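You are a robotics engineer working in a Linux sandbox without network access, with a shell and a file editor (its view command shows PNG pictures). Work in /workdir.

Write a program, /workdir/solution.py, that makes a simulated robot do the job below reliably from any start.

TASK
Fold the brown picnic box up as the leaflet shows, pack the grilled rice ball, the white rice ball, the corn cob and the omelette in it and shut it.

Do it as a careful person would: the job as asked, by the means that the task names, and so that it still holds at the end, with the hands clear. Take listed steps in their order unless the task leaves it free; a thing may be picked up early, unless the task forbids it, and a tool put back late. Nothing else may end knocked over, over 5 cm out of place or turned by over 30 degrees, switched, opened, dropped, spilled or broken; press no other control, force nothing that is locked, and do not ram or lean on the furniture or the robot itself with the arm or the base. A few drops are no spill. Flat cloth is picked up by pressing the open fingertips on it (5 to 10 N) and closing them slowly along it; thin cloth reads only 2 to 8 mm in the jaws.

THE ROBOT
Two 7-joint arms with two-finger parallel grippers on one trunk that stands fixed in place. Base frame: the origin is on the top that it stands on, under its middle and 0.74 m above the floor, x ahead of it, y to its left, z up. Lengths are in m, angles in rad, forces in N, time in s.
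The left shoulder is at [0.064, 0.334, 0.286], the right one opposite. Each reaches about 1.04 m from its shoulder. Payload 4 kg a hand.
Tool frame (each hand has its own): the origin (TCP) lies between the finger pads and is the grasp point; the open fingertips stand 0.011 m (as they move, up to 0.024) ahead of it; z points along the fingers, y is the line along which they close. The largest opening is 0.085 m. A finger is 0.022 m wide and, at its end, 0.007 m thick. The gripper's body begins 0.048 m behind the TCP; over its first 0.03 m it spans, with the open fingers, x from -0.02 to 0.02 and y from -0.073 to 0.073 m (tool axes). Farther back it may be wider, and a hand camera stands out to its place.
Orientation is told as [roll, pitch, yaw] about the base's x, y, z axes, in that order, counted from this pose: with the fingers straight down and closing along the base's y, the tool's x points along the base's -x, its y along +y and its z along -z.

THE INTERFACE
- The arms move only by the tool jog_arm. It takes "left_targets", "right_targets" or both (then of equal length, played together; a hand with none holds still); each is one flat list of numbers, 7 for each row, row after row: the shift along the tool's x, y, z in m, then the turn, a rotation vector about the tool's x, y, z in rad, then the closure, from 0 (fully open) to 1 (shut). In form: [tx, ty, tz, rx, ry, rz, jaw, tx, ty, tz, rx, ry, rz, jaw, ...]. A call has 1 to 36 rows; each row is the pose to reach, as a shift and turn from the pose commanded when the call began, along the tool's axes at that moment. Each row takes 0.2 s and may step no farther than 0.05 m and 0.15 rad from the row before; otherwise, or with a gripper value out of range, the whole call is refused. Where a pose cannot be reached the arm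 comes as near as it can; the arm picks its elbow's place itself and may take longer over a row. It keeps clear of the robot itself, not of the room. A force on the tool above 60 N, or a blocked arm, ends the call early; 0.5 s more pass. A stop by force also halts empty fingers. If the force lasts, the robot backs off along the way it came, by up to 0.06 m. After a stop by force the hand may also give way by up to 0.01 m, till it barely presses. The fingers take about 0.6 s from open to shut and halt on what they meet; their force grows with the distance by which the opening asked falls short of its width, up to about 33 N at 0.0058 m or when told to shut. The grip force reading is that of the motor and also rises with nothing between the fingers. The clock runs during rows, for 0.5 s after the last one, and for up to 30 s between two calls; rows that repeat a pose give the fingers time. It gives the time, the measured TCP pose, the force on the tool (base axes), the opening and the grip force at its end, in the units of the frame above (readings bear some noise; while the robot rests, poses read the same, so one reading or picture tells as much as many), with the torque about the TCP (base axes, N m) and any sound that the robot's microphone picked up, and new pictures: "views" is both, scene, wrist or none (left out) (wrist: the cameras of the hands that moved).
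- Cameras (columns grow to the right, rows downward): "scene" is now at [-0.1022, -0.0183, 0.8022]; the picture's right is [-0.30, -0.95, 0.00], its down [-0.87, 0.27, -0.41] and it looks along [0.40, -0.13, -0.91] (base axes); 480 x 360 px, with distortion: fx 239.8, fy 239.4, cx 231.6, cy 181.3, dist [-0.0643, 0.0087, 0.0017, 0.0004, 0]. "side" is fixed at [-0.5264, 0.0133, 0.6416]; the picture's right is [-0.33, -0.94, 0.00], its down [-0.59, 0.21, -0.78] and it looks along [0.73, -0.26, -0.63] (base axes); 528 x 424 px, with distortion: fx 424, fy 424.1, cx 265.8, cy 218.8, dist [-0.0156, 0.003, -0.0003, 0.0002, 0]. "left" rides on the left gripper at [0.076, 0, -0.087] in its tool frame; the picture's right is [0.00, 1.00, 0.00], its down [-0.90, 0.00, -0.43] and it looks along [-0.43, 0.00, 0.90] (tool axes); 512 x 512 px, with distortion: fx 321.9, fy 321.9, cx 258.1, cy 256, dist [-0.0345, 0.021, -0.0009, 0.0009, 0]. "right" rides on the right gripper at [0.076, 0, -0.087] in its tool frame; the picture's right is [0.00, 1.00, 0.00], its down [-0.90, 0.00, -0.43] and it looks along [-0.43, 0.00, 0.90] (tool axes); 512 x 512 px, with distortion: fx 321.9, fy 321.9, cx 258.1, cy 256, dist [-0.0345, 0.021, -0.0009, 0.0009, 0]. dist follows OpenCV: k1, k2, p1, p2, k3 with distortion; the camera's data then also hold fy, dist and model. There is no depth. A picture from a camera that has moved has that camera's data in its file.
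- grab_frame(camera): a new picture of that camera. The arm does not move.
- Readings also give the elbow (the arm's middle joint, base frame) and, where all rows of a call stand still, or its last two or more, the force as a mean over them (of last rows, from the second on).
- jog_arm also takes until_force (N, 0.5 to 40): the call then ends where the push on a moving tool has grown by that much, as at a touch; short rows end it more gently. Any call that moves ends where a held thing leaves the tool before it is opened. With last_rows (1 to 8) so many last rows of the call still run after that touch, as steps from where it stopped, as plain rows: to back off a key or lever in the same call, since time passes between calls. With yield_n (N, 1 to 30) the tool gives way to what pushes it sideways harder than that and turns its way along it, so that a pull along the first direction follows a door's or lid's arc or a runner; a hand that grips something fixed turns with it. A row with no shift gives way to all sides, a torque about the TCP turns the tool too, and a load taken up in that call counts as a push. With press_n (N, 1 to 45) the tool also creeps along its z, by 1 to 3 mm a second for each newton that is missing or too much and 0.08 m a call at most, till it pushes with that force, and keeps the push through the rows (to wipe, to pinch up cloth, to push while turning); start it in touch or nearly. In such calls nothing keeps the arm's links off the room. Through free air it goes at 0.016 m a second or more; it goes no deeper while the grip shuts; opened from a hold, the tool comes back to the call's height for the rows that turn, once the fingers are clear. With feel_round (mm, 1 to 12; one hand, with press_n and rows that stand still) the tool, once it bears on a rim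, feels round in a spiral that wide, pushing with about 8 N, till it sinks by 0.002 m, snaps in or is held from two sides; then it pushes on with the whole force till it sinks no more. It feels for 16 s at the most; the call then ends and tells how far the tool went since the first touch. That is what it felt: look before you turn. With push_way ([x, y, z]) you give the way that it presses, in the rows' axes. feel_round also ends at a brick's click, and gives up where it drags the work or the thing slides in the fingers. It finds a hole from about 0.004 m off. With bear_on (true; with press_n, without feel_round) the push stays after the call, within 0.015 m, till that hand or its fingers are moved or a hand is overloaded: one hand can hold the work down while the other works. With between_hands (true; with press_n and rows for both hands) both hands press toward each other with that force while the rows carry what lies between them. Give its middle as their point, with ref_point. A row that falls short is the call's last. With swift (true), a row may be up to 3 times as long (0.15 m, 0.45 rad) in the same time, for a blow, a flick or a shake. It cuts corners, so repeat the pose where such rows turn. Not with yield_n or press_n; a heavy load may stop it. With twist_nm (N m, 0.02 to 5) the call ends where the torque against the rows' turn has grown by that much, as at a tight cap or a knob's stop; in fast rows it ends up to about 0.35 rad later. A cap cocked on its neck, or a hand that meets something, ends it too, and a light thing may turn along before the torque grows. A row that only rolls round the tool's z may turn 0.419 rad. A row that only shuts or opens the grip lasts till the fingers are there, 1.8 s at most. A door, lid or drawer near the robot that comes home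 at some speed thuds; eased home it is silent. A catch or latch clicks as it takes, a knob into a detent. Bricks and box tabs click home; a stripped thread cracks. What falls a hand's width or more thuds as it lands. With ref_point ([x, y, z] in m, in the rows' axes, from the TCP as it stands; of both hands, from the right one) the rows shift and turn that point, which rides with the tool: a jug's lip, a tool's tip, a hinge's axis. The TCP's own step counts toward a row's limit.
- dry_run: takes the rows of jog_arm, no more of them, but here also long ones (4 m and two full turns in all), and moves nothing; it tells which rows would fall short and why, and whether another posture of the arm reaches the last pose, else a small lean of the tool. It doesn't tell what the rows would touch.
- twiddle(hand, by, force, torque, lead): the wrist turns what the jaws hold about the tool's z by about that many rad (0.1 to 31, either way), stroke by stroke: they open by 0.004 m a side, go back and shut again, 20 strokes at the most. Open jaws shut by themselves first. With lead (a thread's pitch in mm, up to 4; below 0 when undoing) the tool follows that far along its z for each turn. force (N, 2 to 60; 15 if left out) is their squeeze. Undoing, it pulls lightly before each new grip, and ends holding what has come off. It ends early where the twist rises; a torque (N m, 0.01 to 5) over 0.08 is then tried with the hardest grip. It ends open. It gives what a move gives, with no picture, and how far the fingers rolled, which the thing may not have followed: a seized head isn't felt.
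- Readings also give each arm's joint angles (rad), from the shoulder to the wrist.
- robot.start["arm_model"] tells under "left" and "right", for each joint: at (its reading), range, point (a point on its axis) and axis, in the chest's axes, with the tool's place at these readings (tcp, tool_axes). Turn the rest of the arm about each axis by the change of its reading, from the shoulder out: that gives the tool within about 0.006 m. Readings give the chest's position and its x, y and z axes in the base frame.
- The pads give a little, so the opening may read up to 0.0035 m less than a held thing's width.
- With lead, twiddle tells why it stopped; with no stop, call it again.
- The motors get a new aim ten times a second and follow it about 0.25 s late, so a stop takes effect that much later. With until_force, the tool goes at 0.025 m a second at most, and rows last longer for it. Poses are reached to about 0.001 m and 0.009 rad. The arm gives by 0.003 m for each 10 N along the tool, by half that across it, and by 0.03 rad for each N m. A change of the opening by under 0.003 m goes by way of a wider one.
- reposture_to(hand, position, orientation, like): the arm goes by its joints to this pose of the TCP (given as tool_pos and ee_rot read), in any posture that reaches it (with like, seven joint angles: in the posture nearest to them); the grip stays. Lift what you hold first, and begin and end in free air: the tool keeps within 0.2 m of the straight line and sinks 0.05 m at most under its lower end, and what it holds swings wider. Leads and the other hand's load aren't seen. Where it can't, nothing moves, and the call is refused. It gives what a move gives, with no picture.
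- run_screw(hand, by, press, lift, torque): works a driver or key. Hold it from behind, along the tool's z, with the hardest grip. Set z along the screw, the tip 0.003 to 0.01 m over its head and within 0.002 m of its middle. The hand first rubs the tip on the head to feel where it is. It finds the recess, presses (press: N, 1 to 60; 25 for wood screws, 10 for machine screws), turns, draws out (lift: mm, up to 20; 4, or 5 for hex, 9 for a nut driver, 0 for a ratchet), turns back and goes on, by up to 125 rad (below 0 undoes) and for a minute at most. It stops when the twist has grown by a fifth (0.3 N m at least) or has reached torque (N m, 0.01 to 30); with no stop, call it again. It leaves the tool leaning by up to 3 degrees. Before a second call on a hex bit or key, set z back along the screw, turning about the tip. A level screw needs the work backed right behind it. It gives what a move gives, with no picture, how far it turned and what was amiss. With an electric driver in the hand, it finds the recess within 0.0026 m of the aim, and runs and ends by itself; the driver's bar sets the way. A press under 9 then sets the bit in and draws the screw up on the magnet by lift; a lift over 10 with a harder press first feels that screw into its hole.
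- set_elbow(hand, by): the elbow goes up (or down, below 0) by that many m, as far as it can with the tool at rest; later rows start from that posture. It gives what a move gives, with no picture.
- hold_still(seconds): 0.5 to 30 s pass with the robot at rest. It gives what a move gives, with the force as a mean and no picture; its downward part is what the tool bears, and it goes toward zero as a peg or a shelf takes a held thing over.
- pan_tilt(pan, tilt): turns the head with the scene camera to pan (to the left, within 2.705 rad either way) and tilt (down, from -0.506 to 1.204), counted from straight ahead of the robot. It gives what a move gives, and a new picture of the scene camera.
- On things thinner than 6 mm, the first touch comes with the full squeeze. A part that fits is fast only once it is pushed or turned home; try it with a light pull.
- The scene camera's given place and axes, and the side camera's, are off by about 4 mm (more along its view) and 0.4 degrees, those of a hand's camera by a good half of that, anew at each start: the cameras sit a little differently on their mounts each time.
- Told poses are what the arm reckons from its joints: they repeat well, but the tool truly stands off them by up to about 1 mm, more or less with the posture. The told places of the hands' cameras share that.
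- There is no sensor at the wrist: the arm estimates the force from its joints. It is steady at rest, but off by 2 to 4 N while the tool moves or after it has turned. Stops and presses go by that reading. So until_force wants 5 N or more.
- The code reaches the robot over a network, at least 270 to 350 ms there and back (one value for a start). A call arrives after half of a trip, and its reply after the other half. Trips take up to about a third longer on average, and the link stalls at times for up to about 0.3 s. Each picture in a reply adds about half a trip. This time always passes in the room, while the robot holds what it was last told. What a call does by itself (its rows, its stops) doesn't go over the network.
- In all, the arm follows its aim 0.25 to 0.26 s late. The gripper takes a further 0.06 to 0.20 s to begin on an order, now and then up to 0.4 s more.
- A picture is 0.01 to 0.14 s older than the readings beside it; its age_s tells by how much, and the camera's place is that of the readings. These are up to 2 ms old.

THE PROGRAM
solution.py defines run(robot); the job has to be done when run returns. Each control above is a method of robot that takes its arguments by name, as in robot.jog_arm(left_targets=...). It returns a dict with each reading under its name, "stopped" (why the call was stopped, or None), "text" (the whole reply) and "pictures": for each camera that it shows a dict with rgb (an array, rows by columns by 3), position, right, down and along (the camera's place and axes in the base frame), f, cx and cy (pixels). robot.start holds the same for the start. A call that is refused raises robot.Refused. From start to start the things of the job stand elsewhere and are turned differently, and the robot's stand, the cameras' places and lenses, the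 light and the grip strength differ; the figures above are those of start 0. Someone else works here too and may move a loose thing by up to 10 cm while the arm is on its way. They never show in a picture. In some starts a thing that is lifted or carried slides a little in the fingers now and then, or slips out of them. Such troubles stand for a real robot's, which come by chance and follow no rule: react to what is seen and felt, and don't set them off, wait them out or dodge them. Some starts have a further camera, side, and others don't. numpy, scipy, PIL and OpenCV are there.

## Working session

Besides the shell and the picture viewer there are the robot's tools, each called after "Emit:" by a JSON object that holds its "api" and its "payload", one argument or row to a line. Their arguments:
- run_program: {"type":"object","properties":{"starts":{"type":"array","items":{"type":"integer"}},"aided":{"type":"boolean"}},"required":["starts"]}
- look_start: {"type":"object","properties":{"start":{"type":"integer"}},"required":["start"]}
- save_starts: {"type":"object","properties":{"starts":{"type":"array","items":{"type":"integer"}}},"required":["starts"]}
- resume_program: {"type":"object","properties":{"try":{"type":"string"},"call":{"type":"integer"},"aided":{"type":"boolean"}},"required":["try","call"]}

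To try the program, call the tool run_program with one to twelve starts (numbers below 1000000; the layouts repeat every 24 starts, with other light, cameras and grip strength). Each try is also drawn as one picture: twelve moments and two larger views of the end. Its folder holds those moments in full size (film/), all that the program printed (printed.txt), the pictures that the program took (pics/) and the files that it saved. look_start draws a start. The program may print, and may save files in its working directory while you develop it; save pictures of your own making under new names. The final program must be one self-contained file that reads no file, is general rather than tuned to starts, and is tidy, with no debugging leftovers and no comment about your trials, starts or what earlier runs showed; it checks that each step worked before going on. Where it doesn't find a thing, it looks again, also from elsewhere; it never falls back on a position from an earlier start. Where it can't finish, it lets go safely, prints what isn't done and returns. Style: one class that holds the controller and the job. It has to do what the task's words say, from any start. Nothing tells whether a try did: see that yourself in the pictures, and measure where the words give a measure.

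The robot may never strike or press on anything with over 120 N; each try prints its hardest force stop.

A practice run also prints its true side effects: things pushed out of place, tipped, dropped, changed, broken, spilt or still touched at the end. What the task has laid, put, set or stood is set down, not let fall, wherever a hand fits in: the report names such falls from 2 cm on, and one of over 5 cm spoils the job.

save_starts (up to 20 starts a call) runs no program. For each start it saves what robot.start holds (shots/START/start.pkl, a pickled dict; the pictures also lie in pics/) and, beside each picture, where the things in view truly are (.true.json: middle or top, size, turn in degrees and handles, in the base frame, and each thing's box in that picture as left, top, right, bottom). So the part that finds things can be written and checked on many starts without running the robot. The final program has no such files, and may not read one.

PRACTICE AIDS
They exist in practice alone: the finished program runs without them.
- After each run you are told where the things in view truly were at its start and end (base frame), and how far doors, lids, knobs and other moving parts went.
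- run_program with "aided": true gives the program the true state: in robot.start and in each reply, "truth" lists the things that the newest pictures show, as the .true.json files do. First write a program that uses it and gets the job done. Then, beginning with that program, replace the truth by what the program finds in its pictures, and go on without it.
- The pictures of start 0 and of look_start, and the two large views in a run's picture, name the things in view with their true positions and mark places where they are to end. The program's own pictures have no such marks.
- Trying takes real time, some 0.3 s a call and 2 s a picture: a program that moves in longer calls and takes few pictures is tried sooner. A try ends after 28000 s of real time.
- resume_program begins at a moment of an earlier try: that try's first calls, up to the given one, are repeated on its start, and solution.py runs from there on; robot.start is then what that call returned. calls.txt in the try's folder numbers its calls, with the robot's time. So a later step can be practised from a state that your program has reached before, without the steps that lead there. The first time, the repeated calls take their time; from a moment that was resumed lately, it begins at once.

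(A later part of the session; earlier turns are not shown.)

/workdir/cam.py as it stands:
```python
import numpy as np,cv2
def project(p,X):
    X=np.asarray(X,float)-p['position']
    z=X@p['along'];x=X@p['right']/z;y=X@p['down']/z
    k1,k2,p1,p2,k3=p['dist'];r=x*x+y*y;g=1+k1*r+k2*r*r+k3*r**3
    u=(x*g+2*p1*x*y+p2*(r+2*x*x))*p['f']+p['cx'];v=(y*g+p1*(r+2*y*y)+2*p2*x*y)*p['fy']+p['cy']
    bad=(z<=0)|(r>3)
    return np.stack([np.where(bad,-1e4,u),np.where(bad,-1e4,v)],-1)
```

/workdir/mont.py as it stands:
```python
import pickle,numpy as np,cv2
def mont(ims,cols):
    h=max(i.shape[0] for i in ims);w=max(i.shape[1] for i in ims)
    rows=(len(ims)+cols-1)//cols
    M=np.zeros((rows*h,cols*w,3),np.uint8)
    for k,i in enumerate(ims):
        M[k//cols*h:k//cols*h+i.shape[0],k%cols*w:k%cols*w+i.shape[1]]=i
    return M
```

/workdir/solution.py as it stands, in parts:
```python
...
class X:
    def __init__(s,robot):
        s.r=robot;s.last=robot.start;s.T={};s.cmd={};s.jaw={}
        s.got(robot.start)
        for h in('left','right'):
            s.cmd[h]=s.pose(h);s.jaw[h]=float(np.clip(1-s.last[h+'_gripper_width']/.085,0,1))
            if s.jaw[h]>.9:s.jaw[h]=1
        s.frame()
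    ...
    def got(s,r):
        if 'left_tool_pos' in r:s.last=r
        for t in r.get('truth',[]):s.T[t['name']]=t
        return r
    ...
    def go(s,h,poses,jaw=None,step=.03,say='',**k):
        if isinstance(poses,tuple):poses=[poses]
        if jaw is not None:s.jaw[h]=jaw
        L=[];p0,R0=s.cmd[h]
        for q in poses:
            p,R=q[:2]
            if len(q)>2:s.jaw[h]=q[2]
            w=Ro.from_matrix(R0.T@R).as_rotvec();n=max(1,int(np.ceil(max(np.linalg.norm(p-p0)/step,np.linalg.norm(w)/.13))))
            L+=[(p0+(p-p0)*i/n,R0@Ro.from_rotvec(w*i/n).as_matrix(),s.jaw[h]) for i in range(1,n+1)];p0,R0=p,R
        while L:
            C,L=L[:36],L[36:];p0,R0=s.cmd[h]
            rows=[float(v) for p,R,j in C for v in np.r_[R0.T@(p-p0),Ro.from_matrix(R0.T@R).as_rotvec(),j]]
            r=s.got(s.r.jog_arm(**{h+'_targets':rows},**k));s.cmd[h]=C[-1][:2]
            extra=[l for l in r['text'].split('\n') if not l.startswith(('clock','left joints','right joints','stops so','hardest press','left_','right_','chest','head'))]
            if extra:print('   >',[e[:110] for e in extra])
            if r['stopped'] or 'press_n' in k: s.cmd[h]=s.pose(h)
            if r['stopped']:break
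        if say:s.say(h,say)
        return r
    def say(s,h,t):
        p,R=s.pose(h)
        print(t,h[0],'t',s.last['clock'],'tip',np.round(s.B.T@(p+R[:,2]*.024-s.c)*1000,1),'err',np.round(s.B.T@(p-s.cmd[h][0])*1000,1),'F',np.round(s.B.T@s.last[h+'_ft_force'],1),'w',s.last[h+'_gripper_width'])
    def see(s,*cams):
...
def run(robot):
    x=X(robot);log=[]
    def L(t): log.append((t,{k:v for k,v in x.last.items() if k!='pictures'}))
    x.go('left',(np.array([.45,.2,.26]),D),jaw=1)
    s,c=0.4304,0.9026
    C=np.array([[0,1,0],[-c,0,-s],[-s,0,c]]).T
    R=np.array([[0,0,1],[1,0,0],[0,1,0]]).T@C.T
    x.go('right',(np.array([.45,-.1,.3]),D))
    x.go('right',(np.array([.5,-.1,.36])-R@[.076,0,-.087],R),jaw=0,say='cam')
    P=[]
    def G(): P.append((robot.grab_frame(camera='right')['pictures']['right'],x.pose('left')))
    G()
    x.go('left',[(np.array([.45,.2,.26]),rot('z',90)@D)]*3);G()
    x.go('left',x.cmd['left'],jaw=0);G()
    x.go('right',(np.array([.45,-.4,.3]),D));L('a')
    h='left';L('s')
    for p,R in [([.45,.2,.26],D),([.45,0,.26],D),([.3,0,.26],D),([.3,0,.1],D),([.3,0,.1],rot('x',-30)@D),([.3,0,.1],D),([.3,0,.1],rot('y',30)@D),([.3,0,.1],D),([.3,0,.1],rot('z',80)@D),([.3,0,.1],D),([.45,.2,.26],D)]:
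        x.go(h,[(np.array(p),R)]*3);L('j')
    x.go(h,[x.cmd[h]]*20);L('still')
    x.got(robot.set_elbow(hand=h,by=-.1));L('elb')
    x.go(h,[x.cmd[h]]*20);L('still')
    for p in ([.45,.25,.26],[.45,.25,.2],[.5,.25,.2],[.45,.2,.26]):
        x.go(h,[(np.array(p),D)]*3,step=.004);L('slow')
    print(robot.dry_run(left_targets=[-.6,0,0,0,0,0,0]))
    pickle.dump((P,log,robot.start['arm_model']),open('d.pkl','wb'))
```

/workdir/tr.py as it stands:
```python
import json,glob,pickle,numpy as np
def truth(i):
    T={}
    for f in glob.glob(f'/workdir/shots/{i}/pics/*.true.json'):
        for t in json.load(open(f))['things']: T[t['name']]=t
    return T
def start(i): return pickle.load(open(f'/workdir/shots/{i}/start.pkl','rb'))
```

View /workdir/v/a.png

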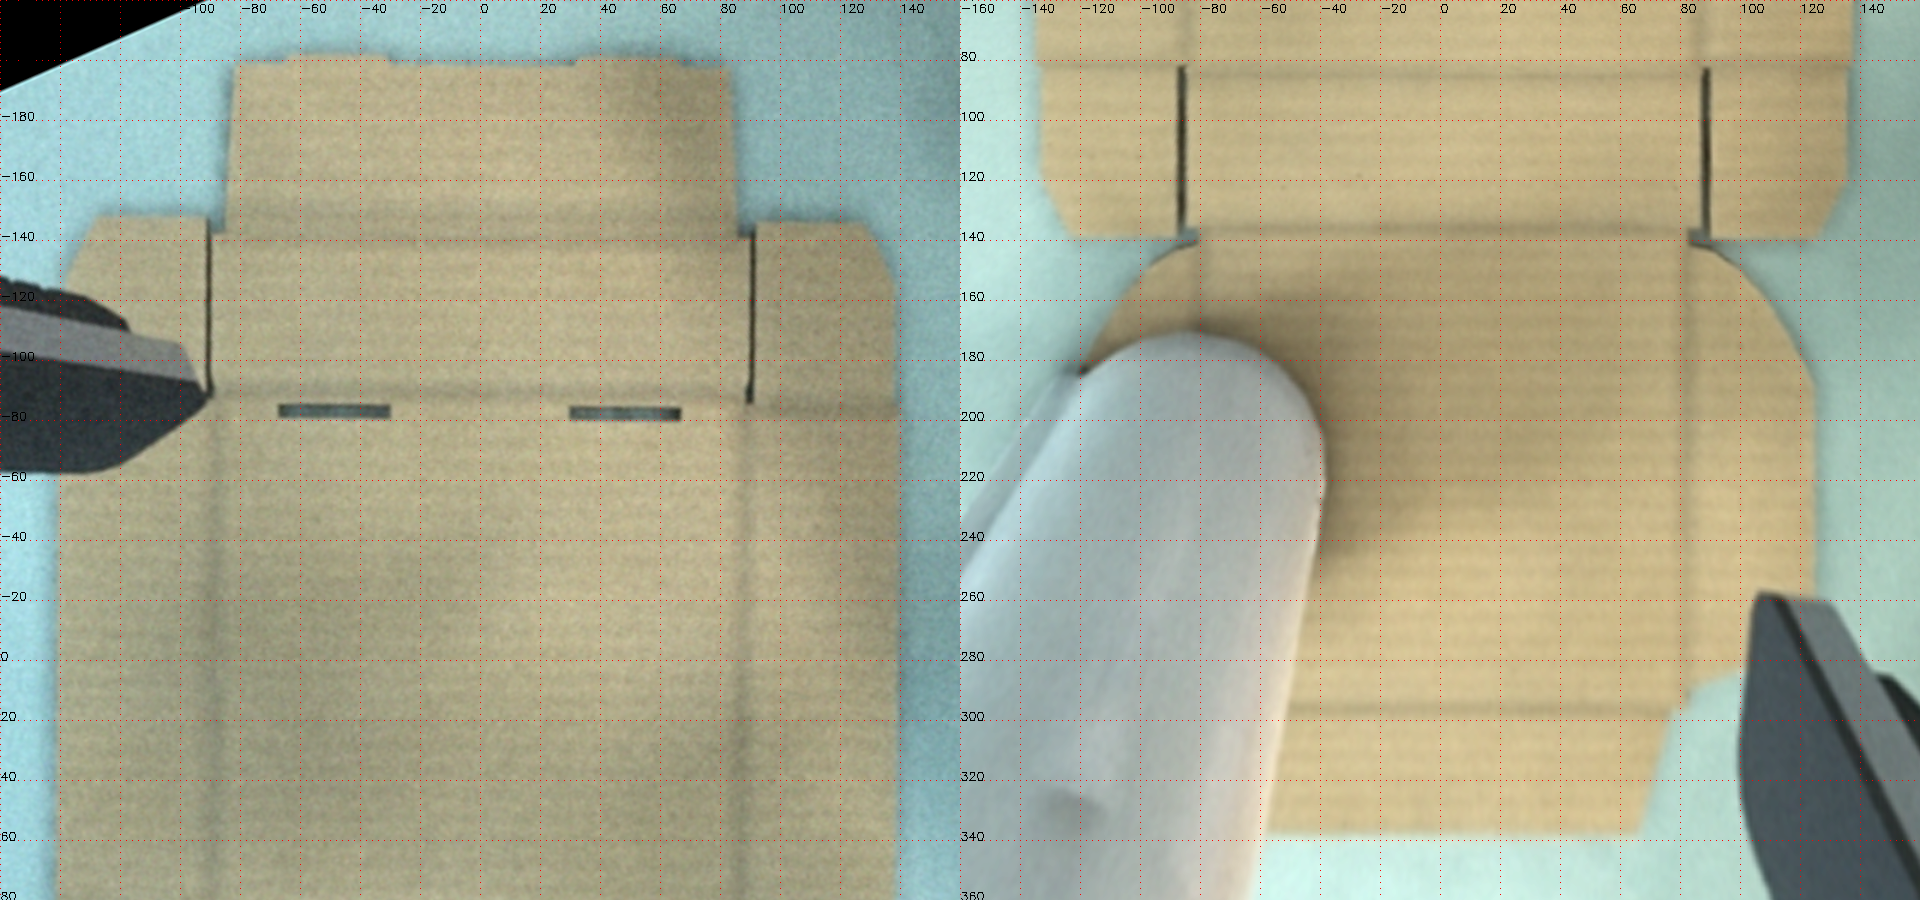

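```bash
cd /workdir && mkdir -p src
cat > src/a_head.py <<'E'
"""Fold a flat card blank into a picnic box, pack four foods in it and shut it.

One hand holds the box down while the other works a crease. Card springs back, so each crease is
folded well past square. Every stroke is planned against a model of the robot and its surroundings,
the box is shifted when a stroke is out of reach, and each result is measured in the cameras.

Box frame: origin on the table under the middle of the floor, x to the right side, y to the lid.
"""
import itertools
from collections import namedtuple

import cv2
import numpy as np
from scipy import ndimage, optimize
from scipy.spatial.transform import Rotation

HANDS = ("left", "right")
OTHER = {"left": "right", "right": "left"}
EX, EY, EZ = np.eye(3)
FINGERS_DOWN = np.diag([-1.0, 1.0, -1.0])
MAX_OPENING = 0.085

# Spheres (x, y, z, radius; tool frame) that cover a hand. The first four are the finger pads.
FINGER_SHUT = np.array([[0, .003, .013, .012], [0, .006, -.008, .015], [0, .018, -.034, .022], [0, .038, -.063, .027]])
FINGER_OPEN = np.array([[0, .046, .000, .012], [0, .049, -.021, .015], [0, .055, -.047, .022], [0, .050, -.080, .027]])
HAND_BODY = np.array([[0, 0, -.075, .033], [0, 0, -.12, .042], [0, 0, -.16, .042], [0, 0, -.205, .042],
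                      [0, 0, -.255, .05], [.079, 0, -.1, .028], [-.04, 0, -.102, .028],
                      [.066, .025, -.155, .027], [.066, -.025, -.155, .027]])
PADS = 4
# Spheres (fraction of the link, radius) along the upper arm and the forearm.
UPPER_ARM = np.array([[.2, .062], [.36, .052], [.52, .052], [.68, .052], [.84, .06], [1, .068]])
FOREARM = np.array([[.2, .06], [.4, .05], [.6, .045], [.8, .05], [1, .056]])
JOINT_LEVER = np.array([.6, .7, .45, .5, .3, .33, .12])

# Panels of the blank: parent, a point of the crease, the way out from it, and the flat outline (mm).
CARD = 0.0032
Panel = namedtuple("Panel", "parent hinge out outline")


def _panels():
    def whole(half):
        return half + [(-x, y) for x, y in half[::-1]]

    table = {
        "floor": (None, (0, 0), (1, 0), whole([(86.6, -86.6), (86.6, 86.6)])),
        "front": ("floor", (0, -86.6), (0, -1), whole([(87, -137.7), (87, -86.6)])),
        "ridge": ("front", (0, -137.7), (0, -1), whole([(84, -144.5), (84, -137.7)])),
        "inner": ("ridge", (0, -144.5), (0, -1), whole([(82, -195), (84, -144.5)])),
        "back": ("floor", (0, 86.6), (0, 1), whole([(87, 86.6), (87, 137.5)])),
        "lid": ("back", (0, 137.5), (0, 1), whole([(82, 137.5), (82, 300.5)])),
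        "flap": ("lid", (0, 300.5), (0, 1), whole([(78, 300.5), (67, 343)])),
    }
    for name, s in (("right", 1), ("left", -1)):
        for part, parent, hinge, out, outline in (
                ("side", "floor", (86.6, 0), (1, 0), [(86.6, -83.3), (138, -83.3), (138, 83.3), (86.6, 83.3)]),
                ("front ear", name + " side", (113, -83.3), (0, -1),
                 [(90, -143), (126, -143), (136.5, -120), (136.5, -83.3), (90, -83.3)]),
                ("back ear", name + " side", (113, 83.3), (0, 1),
                 [(90, 83.3), (136.5, 83.3), (136.5, 120), (126, 141.5), (90, 141.5)]),
                ("wing", "lid", (82, 233), (1, 0),
                 [(82, 142), (96, 146), (112, 164), (125, 190), (125, 277), (82, 294)])):
            table[f"{name} {part}"] = (parent, (s * hinge[0], hinge[1]), (s * out[0], out[1]),
                                       [(s * x, y) for x, y in outline][::s])
    return {name: Panel(parent, np.array([hinge[0] / 1000, hinge[1] / 1000, CARD / 2]), np.array([*out, 0.0]),
                        np.array([[x / 1000, y / 1000, CARD / 2] for x, y in outline]))
            for name, (parent, hinge, out, outline) in table.items()}


PANELS = _panels()
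TABLE_HALF = np.array([0.35, 0.6])

# A stroke is a chain of tool poses with the opening at each and the rows that each leg takes at least.
Stroke = namedtuple("Stroke", "poses openings rows penalty")
# A move is a stroke given to a hand, with the joint angles and covering spheres at each pose.
Move = namedtuple("Move", "hand stroke joints spheres cost")


class Trouble(Exception):
    """A step could not be carried out."""


def turn(axis, degrees):
    return Rotation.from_rotvec(np.asarray(axis, float) * np.radians(degrees)).as_matrix()


def pose(position=(0, 0, 0), axes=np.eye(3)):
    matrix = np.eye(4)
    matrix[:3, :3], matrix[:3, 3] = axes, position
    return matrix


def flat_pose(x, y, yaw):
    return pose((x, y, 0), turn(EZ, yaw))


def yaw_of(frame):
    return np.degrees(np.arctan2(frame[1, 0], frame[0, 0]))


def placed(frame, points):
    return np.asarray(points) @ frame[:3, :3].T + frame[:3, 3]


def unit(vectors):
    return vectors / np.maximum(np.linalg.norm(vectors, axis=-1, keepdims=True), 1e-9)


def wrapped(angles):
    return (angles + np.pi) % (2 * np.pi) - np.pi


def panel_frames(angles):
    """The transform that takes each panel from the flat blank to its place at these crease angles."""
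    frames = {"floor": np.eye(4)}
    for name, panel in PANELS.items():
        if panel.parent:
            axes = turn(np.cross(panel.out, EZ), angles.get(name, 0))
            frames[name] = frames[panel.parent] @ pose(panel.hinge - axes @ panel.hinge, axes)
    return frames


def block(frame, low, high):
    """An obstacle that fills the span between two corners of a frame."""
    low, high = np.asarray(low, float), np.asarray(high, float)
    return frame @ pose((low + high) / 2), (high - low) / 2


def panel_blocks(box, angles, names=PANELS):
    frames = panel_frames(angles)
    return [block(box @ frames[name], PANELS[name].outline.min(0) - EZ * CARD / 2,
                  PANELS[name].outline.max(0) + EZ * CARD / 2) for name in names]


def block_gap(spheres, blocks):
    """The least gap between each set of spheres (..., n, 4) and the blocks."""
    flat = spheres.reshape(-1, 4).astype(np.float32).T
    least = np.full(flat.shape[1], 9, np.float32)
    for frame, half in blocks:
        axes = frame[:3, :3].T
        local = axes.astype(np.float32) @ flat[:3] - (axes @ frame[:3, 3]).astype(np.float32)[:, None]
        beyond = np.maximum(np.abs(local) - half.astype(np.float32)[:, None], 0)
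        least = np.minimum(least, (beyond * beyond).sum(0))
    return (np.sqrt(least) - flat[3]).reshape(spheres.shape[:-1]).min(-1)


def sphere_gap(spheres, others):
    """The least gap between each set of spheres (..., n, 4) and all the other spheres."""
    a, b = spheres.reshape(-1, 4).astype(np.float32), others.reshape(-1, 4).astype(np.float32)
    squared = (a[:, :3] ** 2).sum(1)[:, None] + (b[:, :3] ** 2).sum(1) - 2 * a[:, :3] @ b[:, :3].T
    gaps = (np.sqrt(np.maximum(squared, 0)) - b[:, 3]).min(1) - a[:, 3]
    return gaps.reshape(spheres.shape[:-1]).min(-1)


def tip_reach(opening):
    """How far the fingertips stand ahead of the TCP."""
    return np.sqrt(0.0575 ** 2 - (opening / 2 - 0.0057) ** 2) - 0.0332


def hand_spheres(tools, openings):
    share = np.broadcast_to(openings, tools.shape[:-2])[..., None, None] / MAX_OPENING
    finger = FINGER_SHUT + share * (FINGER_OPEN - FINGER_SHUT)
    fingers = np.repeat(finger, 2, axis=-2)
    fingers[..., 1::2, 1] *= -1
    local = np.concatenate([fingers, np.broadcast_to(HAND_BODY, tools.shape[:-2] + HAND_BODY.shape)], -2)
    local[..., :3] = local[..., :3] @ np.swapaxes(tools[..., :3, :3], -1, -2) + tools[..., None, :3, 3]
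    return local


def link_spheres(points):
    """Spheres along the upper arm and the forearm, from the joint points (n, 7, 3)."""
    parts = []
    for first, last, cover in ((1, 3, UPPER_ARM), (3, 5, FOREARM)):
        middles = points[:, None, first] + cover[:, :1] * (points[:, None, last] - points[:, None, first])
        parts.append(np.concatenate([middles, np.broadcast_to(cover[:, 1:], middles.shape[:2] + (1,))], -1))
    return np.concatenate(parts, 1)


E
cat > src/c_ctrl.py <<'E'
class PicnicPacker:
    def __init__(self, robot):
        self.robot = robot
        self.reading = robot.start
        self.arms = {hand: self.upright_arm(robot.start["arm_model"][hand]) for hand in HANDS}
        self.aim = {hand: self.tool(hand) for hand in HANDS}
        self.opening = {hand: min(self.reading[hand + "_gripper_width"], MAX_OPENING) for hand in HANDS}
        self.random = np.random.default_rng(0)
        self.table = self.leaflet = self.board = self.box = None
        self.angles = {}
        self.hold = None
        self.sounds = ""

    # ---------------------------------------------------------------- kinematics

    def upright_arm(self, model):
        """The arm's joint points, axis signs and tool pose with all joints at zero."""
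        frame, points, signs = pose(self.reading["chest position"]), [], []
        for point, axis, angle in zip(model["point"], unit(np.array(model["axis"])), model["at"]):
            points.append(placed(frame, point))
            signs.append(np.sign((frame[:3, :3] @ axis).sum()))
            axes = turn(axis, -np.degrees(angle))
            frame = frame @ pose(point - axes @ point, axes)
        tool = frame @ pose(model["tcp"], np.array(model["tool_axes"]).T)
        return {"points": np.array(points + [tool[:3, 3]]), "signs": np.array(signs),
                "axes": np.round(tool[:3, :3]), "range": np.array(model["range"])}

    def forward(self, hand, joints):
        """Tool poses, joint points and joint axes for a batch of joint angles."""
        arm, count = self.arms[hand], len(joints)
        x, y, z = (np.tile(axis, (count, 1)) for axis in np.eye(3))
        at = np.tile(arm["points"][0], (count, 1))
        cos, sin = np.cos(joints), np.sin(joints) * arm["signs"]
        points, axes = [], []
        for i, link in enumerate(np.diff(arm["points"], axis=0)):
            c, s = cos[:, i, None], sin[:, i, None]
            points.append(at)
            axes.append((y if i % 2 else z) * arm["signs"][i])
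            if i % 2:
                z, x = c * z + s * x, c * x - s * z
            else:
                x, y = c * x + s * y, c * y - s * x
            at = at + link[0] * x + link[1] * y + link[2] * z
        tools = np.tile(np.eye(4), (count, 1, 1))
        tools[:, :3, :3], tools[:, :3, 3] = np.stack([x, y, z], -1) @ arm["axes"], at
        return tools, np.stack(points, 1), np.stack(axes, 1)

    def postures(self, hand, tools):
        """Rough joint angles for the tool poses at several elbow places, and the pose that each is for."""
        arm = self.arms[hand]
        heights = arm["points"][:, 2]
        upper, fore, wrist = np.diff(heights[[1, 3, 5, 7]])
        shoulder = np.append(arm["points"][0, :2], heights[1])
        spans = tools[:, :3, 3] - wrist * tools[:, :3, 2] - shoulder
        lengths = np.linalg.norm(spans, axis=1)
        near = np.flatnonzero((lengths > 0.24) & (lengths < upper + fore - 0.002))
        which, swivel, branch = (grid.ravel() for grid in np.meshgrid(near, [0.05, -.4, .4, -.8, .8], [1, -1]))
        line, length = unit(spans[which]), lengths[which, None]
        up = unit(EZ - line * line[:, 2:])
        along = (upper ** 2 - fore ** 2 + length ** 2) / (2 * length)
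        elbow = line * along + np.sqrt(upper ** 2 - along ** 2) * (
            up * np.cos(swivel)[:, None] + np.cross(line, up) * np.sin(swivel)[:, None])
        joints = np.zeros((len(which), 7))
        if len(which):
            joints[:, 0] = np.arctan2(branch * elbow[:, 1], branch * elbow[:, 0])
            joints[:, 1] = branch * np.arccos(elbow[:, 2] / upper)
            so_far = Rotation.from_euler("ZY", joints[:, :2])
            forearm = so_far.inv().apply(unit(spans[which] - elbow))
            joints[:, 2], joints[:, 3] = np.arctan2(forearm[:, 1], forearm[:, 0]), np.arccos(forearm[:, 2])
            so_far = so_far * Rotation.from_euler("ZY", joints[:, 2:4])
            rest = so_far.inv().as_matrix() @ tools[which, :3, :3] @ arm["axes"].T
            joints[:, 4] = np.arctan2(rest[:, 1, 2], rest[:, 0, 2])
            joints[:, 5] = np.arccos(np.clip(rest[:, 2, 2], -1, 1))
            joints[:, 6] = np.arctan2(rest[:, 2, 1], -rest[:, 2, 0])
        natural = np.abs(joints[:, 2]) < 1.9
        return (joints * arm["signs"])[natural], which[natural]

    def tracked(self, hand, joints, tools):
        """Where the joints end when the tool is jogged to the poses, and whether it gets there freely."""
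        for share in (0.5, 1, 1, 1):
            now, points, axes = self.forward(hand, joints)
            twist = np.cross(now[:, :3, :3], tools[:, :3, :3], axis=1).sum(2) / 2
            miss = np.concatenate([tools[:, :3, 3] - now[:, :3, 3], twist], 1)
            columns = np.concatenate([np.cross(axes, now[:, None, :3, 3] - points), axes], 2)
            square = np.swapaxes(columns, 1, 2) @ columns + 1e-5 * np.eye(6)
            joints = joints + share * (columns @ np.linalg.solve(square, miss[..., None]))[..., 0]
        return joints, (np.linalg.norm(miss, axis=1) < 0.004) & (self.joint_room(hand, joints) > 0)

    def joint_room(self, hand, joints):
        low, high = self.arms[hand]["range"].T
        return np.minimum(joints - low - [.06, .06, .06, .25, .06, .06, .06], high - 0.04 - joints).min(-1)

    # ---------------------------------------------------------------- obstacles

    def spheres(self, hand, joints, openings):
        tools, points, _ = self.forward(hand, joints)
        return np.concatenate([hand_spheres(tools, openings), link_spheres(points)], 1)

    def present_spheres(self, hand):
        return self.spheres(hand, self.joints(hand)[None], self.opening[hand])[0]

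    def column(self, hand):
        """Spheres that cover the fixed foot of an arm, up to its shoulder."""
        x, y, _ = self.arms[hand]["points"][0]
        return np.array([[x, y, z, r] for z, r in ((.02, .052), (.06, .052), (.1, .05), (.14, .05), (.18, .052),
                                                   (.23, .06), (.285, .068))])

    def surroundings(self):
        """Blocks for the camera post and for the table with what stands on and around it."""
        base = np.eye(4)
        blocks = [block(base, (-2, -2, -1), (2, 2, 0)), block(base, (-.042, -.042, 0), (.042, .042, .07)),
                  block(base, (-.1, -.03, .03), (.075, .03, .1)), block(base, (-.25, -.09, .7), (-.07, .09, .9)),
                  block(pose((0, 0, .06), turn(EY, -13)), (-.016, -.016, 0), (.016, .016, .72))]
        if self.table is not None:
            blocks += [block(self.table, (-2, -2, -1), (2, -.85, 2)), block(self.table, (.35, -2, -1), (2, 2, .37)),
                       block(self.table, (-.02, -.9, -1), (.35, -.66, .4))]
        if self.leaflet is not None:
            sheet = self.leaflet @ pose(axes=turn(EX, LEAFLET_SLOPE))
            blocks += [block(sheet, (-.212, 0, -.01), (.212, .3, .002)),
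                       block(self.leaflet, (-.212, .09, 0), (.212, .2, .17))]
        if self.board is not None:
            blocks += [block(self.board, (-.05, -.16, 0), (.05, .16, .012)),
                       block(self.board, (-.035, -.155, 0), (.035, .155, .04))]
        return blocks

    def hand_gap(self, spheres, blocks):
        """Room round the hand; its pads may touch the table, which is the first block."""
        columns = np.concatenate([self.column(hand) for hand in HANDS])
        above = (spheres[..., PADS:, 2] - spheres[..., PADS:, 3]).min(-1) + 0.015
        return np.minimum(np.minimum(block_gap(spheres, blocks[1:]), sphere_gap(spheres, columns)), above)

    def link_gap(self, hand, links, blocks):
        return np.minimum(block_gap(links, blocks), sphere_gap(links, self.column(OTHER[hand])))

    # ---------------------------------------------------------------- planning

    def moves(self, strokes, frame, hands=HANDS):
        """All ways to play one of these strokes (of equal length, given in the frame), best first."""
        blocks = self.surroundings()
        tools = frame @ np.array([stroke.poses for stroke in strokes])
        covers = hand_spheres(tools, np.array([stroke.openings for stroke in strokes]))
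        room = self.hand_gap(covers, blocks).min(1)
        clear = np.flatnonzero(room > MARGIN)
        found = []
        for hand in hands:
            joints, which = self.postures(hand, tools[clear, 0])
            which = clear[which]
            gap, chain, links = room[which], np.zeros((len(which), 0, 7)), np.zeros((len(which), 0, 11, 4))
            for k in range(tools.shape[1]):
                if not len(which):
                    break
                joints, good = self.tracked(hand, joints, tools[which, k])
                now = link_spheres(self.forward(hand, joints)[1])
                gap = np.minimum(gap, self.link_gap(hand, now, blocks))
                good &= gap > MARGIN
                chain, links = np.append(chain, joints[:, None], 1)[good], np.append(links, now[:, None], 1)[good]
                joints, which, gap = joints[good], which[good], gap[good]
            if len(which):
                costs = (crowding(gap) + 2 * np.maximum(0.2 - self.joint_room(hand, chain).min(1), 0)
                         + 0.15 * np.linalg.norm((chain[:, 0] - self.joints(hand)) * JOINT_LEVER, axis=1))
                whole = np.concatenate([covers[which], links], 2)
                found += [Move(hand, strokes[i]._replace(poses=tools[i]), chain[n], whole[n],
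                               costs[n] + strokes[i].penalty) for n, i in enumerate(which)]
        return sorted(found, key=lambda move: move.cost)

    def pair(self, works, holds):
        """The best working move and holding move that keep clear of each other, with their cost."""
        best = None
        for hand in HANDS:
            partners = [move for move in holds if move.hand != hand]
            own = [move for move in works if move.hand == hand]
            if not partners:
                continue
            partners = partners[:40] + partners[40::len(partners) // 160 + 1]
            resting = np.array([move.spheres[-1] for move in partners])
            costs = np.array([move.cost for move in partners])
            for work in own[:10] + own[10::len(own) // 25 + 1]:
                bound = best[0] if best else np.inf
                alive = np.flatnonzero(work.cost + costs < bound)
                gaps = np.full(len(alive), 1.0)
                count = len(work.spheres)
                for k in sorted(range(count), key=lambda k: (k % 4, -k)):
                    gaps = np.minimum(gaps, sphere_gap(resting[alive], work.spheres[k]))
                    keep = (gaps > MARGIN) & (work.cost + costs[alive] + crowding(gaps) < bound)
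                    alive, gaps = alive[keep], gaps[keep]
                totals = work.cost + costs[alive] + crowding(gaps)
                for n in np.argsort(totals):
                    if sphere_gap(partners[alive[n]].spheres, work.spheres[[0, -1]]).min() > MARGIN:
                        best = totals[n], work, partners[alive[n]]
                        break
        return best

    def route(self, hand, first, last, other):
        """Joint waypoints from first to last past all obstacles and the other arm's spheres, or None."""
        blocks = self.surroundings()
        if self.box is not None:
            blocks += panel_blocks(self.box, self.angles)
        low, high = self.arms[hand]["range"].T

        def gaps(joints):
            spheres = self.spheres(hand, joints, self.opening[hand])
            fist, links = spheres[:, :-11], spheres[:, -11:]
            folded = np.linalg.norm(fist[:, :, None, :3] - links[:, None, :4, :3], axis=-1) - fist[:, :, None, 3]
            return np.min([self.hand_gap(fist, blocks), self.link_gap(hand, links, blocks),
                           sphere_gap(spheres, other), folded.min((1, 2)) - 0.055,
                           fist[..., 2].min(1) - 0.04], axis=0)

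        def span(a, b):
            return np.linalg.norm((a - b) * JOINT_LEVER, axis=-1)

        ends = gaps(np.array([first, last])) - 0.004

        def free(a, b):
            line = np.linspace(a, b, int(span(a, b) / 0.015) + 2)
            need = np.minimum(ends[0] + 0.05 * span(line, first), ends[1] + 0.05 * span(line, last))
            return bool(np.all(gaps(line) > np.minimum(need, 0.03)))

        if ends[1] < 0:
            return None
        if free(first, last):
            return [first, last]
        trees = [[[first]], [[last]]]
        for attempt in range(1200):
            grown, facing = trees[attempt % 2], trees[1 - attempt % 2]
            target = first + self.random.random() * (last - first)
            target = np.clip(target + self.random.normal(size=7) * min(0.25 + attempt / 300, 1.5), low + .1, high - .1)
            chain = min(grown, key=lambda chain: span(chain[-1], target))
            target = chain[-1] + (target - chain[-1]) * min(1, 0.25 / span(chain[-1], target))
            if not free(chain[-1], target):
                continue
            grown.append(chain + [target])
            meeting = min(facing, key=lambda chain: span(chain[-1], target))
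            if free(target, meeting[-1]):
                way = (grown[-1] + meeting[::-1])[::-1 if attempt % 2 else 1]
                for _ in range(2):
                    way = [q for a, b in zip(way, way[1:]) for q in np.linspace(a, b, 3, endpoint=False)] + way[-1:]
                    short, i = way[:1], 0
                    while i < len(way) - 1:
                        i = next((k for k in range(len(way) - 1, i + 1, -1) if free(way[i], way[k])), i + 1)
                        short.append(way[i])
                    way = short[::-1]
                return way
        return None

    # ---------------------------------------------------------------- moving

    def tool(self, hand):
        axes = Rotation.from_euler("xyz", self.reading[hand + "_ee_rot"]).as_matrix() @ FINGERS_DOWN
        return pose(self.reading[hand + "_tool_pos"], axes)

    def joints(self, hand):
        return np.array(self.reading[hand + "_joint angles"])

    def force(self, hand):
        return np.array(self.reading[hand + "_ft_force"])

    def jog(self, hand, poses, openings=None, rows=1, **options):
        """Take the tool through the poses in straight lines. Returns why it stopped early, if it did."""
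        openings = np.broadcast_to(self.opening[hand] if openings is None else openings, len(poses))
        steps, before, width = [], self.aim[hand], self.opening[hand]
        for goal, opening, least in zip(poses, openings, np.broadcast_to(rows, len(poses))):
            leg = np.linalg.inv(before) @ goal
            twist = Rotation.from_matrix(leg[:3, :3]).as_rotvec()
            count = max(least, int(np.linalg.norm(leg[:3, 3]) / 0.025) + 1, int(np.linalg.norm(twist) / 0.12) + 1)
            for share in np.arange(1, count + 1) / count:
                steps.append((before @ pose(leg[:3, 3] * share, Rotation.from_rotvec(twist * share).as_matrix()),
                              width + share * (opening - width)))
            before, width = goal, opening
        for first in range(0, len(steps), 36):
            targets, inverse = [], np.linalg.inv(self.aim[hand])
            for goal, opening in steps[first:first + 36]:
                leg = inverse @ goal
                targets += [*leg[:3, 3], *Rotation.from_matrix(leg[:3, :3]).as_rotvec(),
                            np.clip(1 - opening / MAX_OPENING, 0, 1)]
            self.reading = self.robot.jog_arm(**{hand + "_targets": [float(v) for v in targets]}, **options)
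            self.sounds += self.reading["text"]
            self.aim[hand], self.opening[hand] = goal, opening
            if self.reading["stopped"] or "out of reach" in self.reading["text"]:
                self.aim[hand] = self.tool(hand)
                return self.reading["stopped"] or "out of reach"
        return None

    def set_opening(self, hand, opening):
        if abs(opening - self.opening[hand]) > 1e-4:
            self.opening[hand] = opening
            self.jog(hand, [self.aim[hand]])

    def follow(self, hand, way):
        """Drive the joints through the waypoints, in legs short enough to stay on the planned line."""
        for a, b in zip(way, way[1:]):
            for joints in np.linspace(a, b, int(np.linalg.norm((b - a) * JOINT_LEVER) / 0.4) + 2)[1:]:
                goal = self.forward(hand, joints[None])[0][0]
                tilt = Rotation.from_matrix(goal[:3, :3] @ FINGERS_DOWN).as_euler("xyz")
                try:
                    self.reading = self.robot.reposture_to(hand=hand, position=goal[:3, 3].tolist(),
                                                           orientation=tilt.tolist(), like=joints.tolist())
                except self.robot.Refused as refusal:
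                    raise Trouble(f"the {hand} arm would not move ({refusal})")
                if self.reading["stopped"] or np.abs(self.joints(hand) - joints).max() > 0.2:
                    self.aim[hand] = self.tool(hand)
                    raise Trouble(f"the {hand} arm did not arrive ({self.reading['stopped']})")
                self.aim[hand] = goal

    def rest_posture(self, hand):
        """Joint angles that hold the hand high up, out of the way of the other arm and of the view."""
        blocks = self.surroundings()
        sign = self.arms[hand]["signs"][0]
        choices = np.array([[sign * swing, lean, 0, 1.5, 0, 1.4, self.joints(hand)[6]]
                            for swing in np.linspace(-2.6, 2.6, 27) for lean in (-0.3, -0.1, 0.1)])
        spheres = self.spheres(hand, choices, MAX_OPENING)
        room = np.minimum(block_gap(spheres, blocks), sphere_gap(spheres, self.present_spheres(OTHER[hand])))
        outward = sign * choices[:, 0] * np.sign(self.arms[hand]["points"][0, 1])
        return choices[np.argmax(30 * np.minimum(room, 0.07) - np.abs(outward - 0.7))]

    def travel(self, goals):
        """Bring each hand to its joint angles, setting one arm aside first where they block each other."""
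        orders = [[(hand, goals[hand]) for hand in order] for order in itertools.permutations(goals)]
        orders += [[(OTHER[legs[0][0]], self.rest_posture(OTHER[legs[0][0]]))] + legs for legs in orders
                   if not self.hold]
        for legs in orders:
            at, ways = {hand: self.joints(hand) for hand in HANDS}, []
            for hand, goal in legs:
                other = self.spheres(OTHER[hand], at[OTHER[hand]][None], self.opening[OTHER[hand]])
                way = self.route(hand, at[hand], goal, other)
                if way is None:
                    break
                ways.append((hand, way))
                at[hand] = goal
            else:
                for hand, way in ways:
                    self.follow(hand, way)
                return
        raise Trouble("there is no clear way for the arms")

    def play(self, move, first=1, last=None, shift=np.eye(4)):
        """Play a stretch of a move's stroke, shifted by as much as its object has since moved."""
        poses, openings, rows, _ = move.stroke
        stopped = self.jog(move.hand, shift @ poses[first:last], openings[first:last], rows[first:last])
        if stopped:
            raise Trouble(f"the {move.hand} hand was stopped ({stopped})")

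E
python3 - <<'E'
s=open('/workdir/src/a_head.py').read()
s=s.replace("TABLE_HALF = np.array([0.35, 0.6])\n","TABLE_HALF = np.array([0.35, 0.6])\nLEAFLET_SLOPE = 62\nMARGIN = 0.006\n")
s=s.replace('''def tip_reach(''','''def crowding(gap):
    """What it costs to pass an obstacle at this gap."""
    return 30 * np.maximum(0.03 - gap, 0)


def tip_reach(''')
open('/workdir/src/a_head.py','w').write(s)
E
cat > an.py <<'E'
from mont import *
from cam import *
from tr import *
from scipy.spatial.transform import Rotation as Ro
def ray(p,u,v):
    K=np.array([[p['f'],0,p['cx']],[0,p['fy'],p['cy']],[0,0,1]]);x,y=cv2.undistortPoints(np.array([[[u,v]]],float),K,p['dist'])[0,0];return p['along']+x*p['right']+y*p['down']
def hit(i,p,u,v,z):
    d=ray(p,u,v);X=p['position']+d*(z-p['position'][2])/d[2];l=truth(i)['leaflet']
    return np.round(Ro.from_euler('z',l['yaw'],degrees=True).inv().apply(X-np.r_[l['centre'][:2],0]),3)
P=[r['pictures']['right'] for r in pickle.load(open('runs/003_start5/pics.pkl','rb'))]
print(hit(5,P[0],32,93,0.002),hit(5,P[0],336,88,.002))
print(hit(4,start(4)['pictures']['left'],248,85,.002),hit(13,start(13)['pictures']['left'],103,224,.002),hit(13,start(13)['pictures']['left'],116,458,.265),hit(0,start(0)['pictures']['left'],191,390,.265))
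E
python3 an.py
```

```text
[-0.213 -0.094  0.002] [ 0.216 -0.087  0.002]
[-0.211 -0.096  0.002] [ 0.21  -0.094  0.002] [0.207 0.054 0.265] [0.216 0.054 0.265]
```

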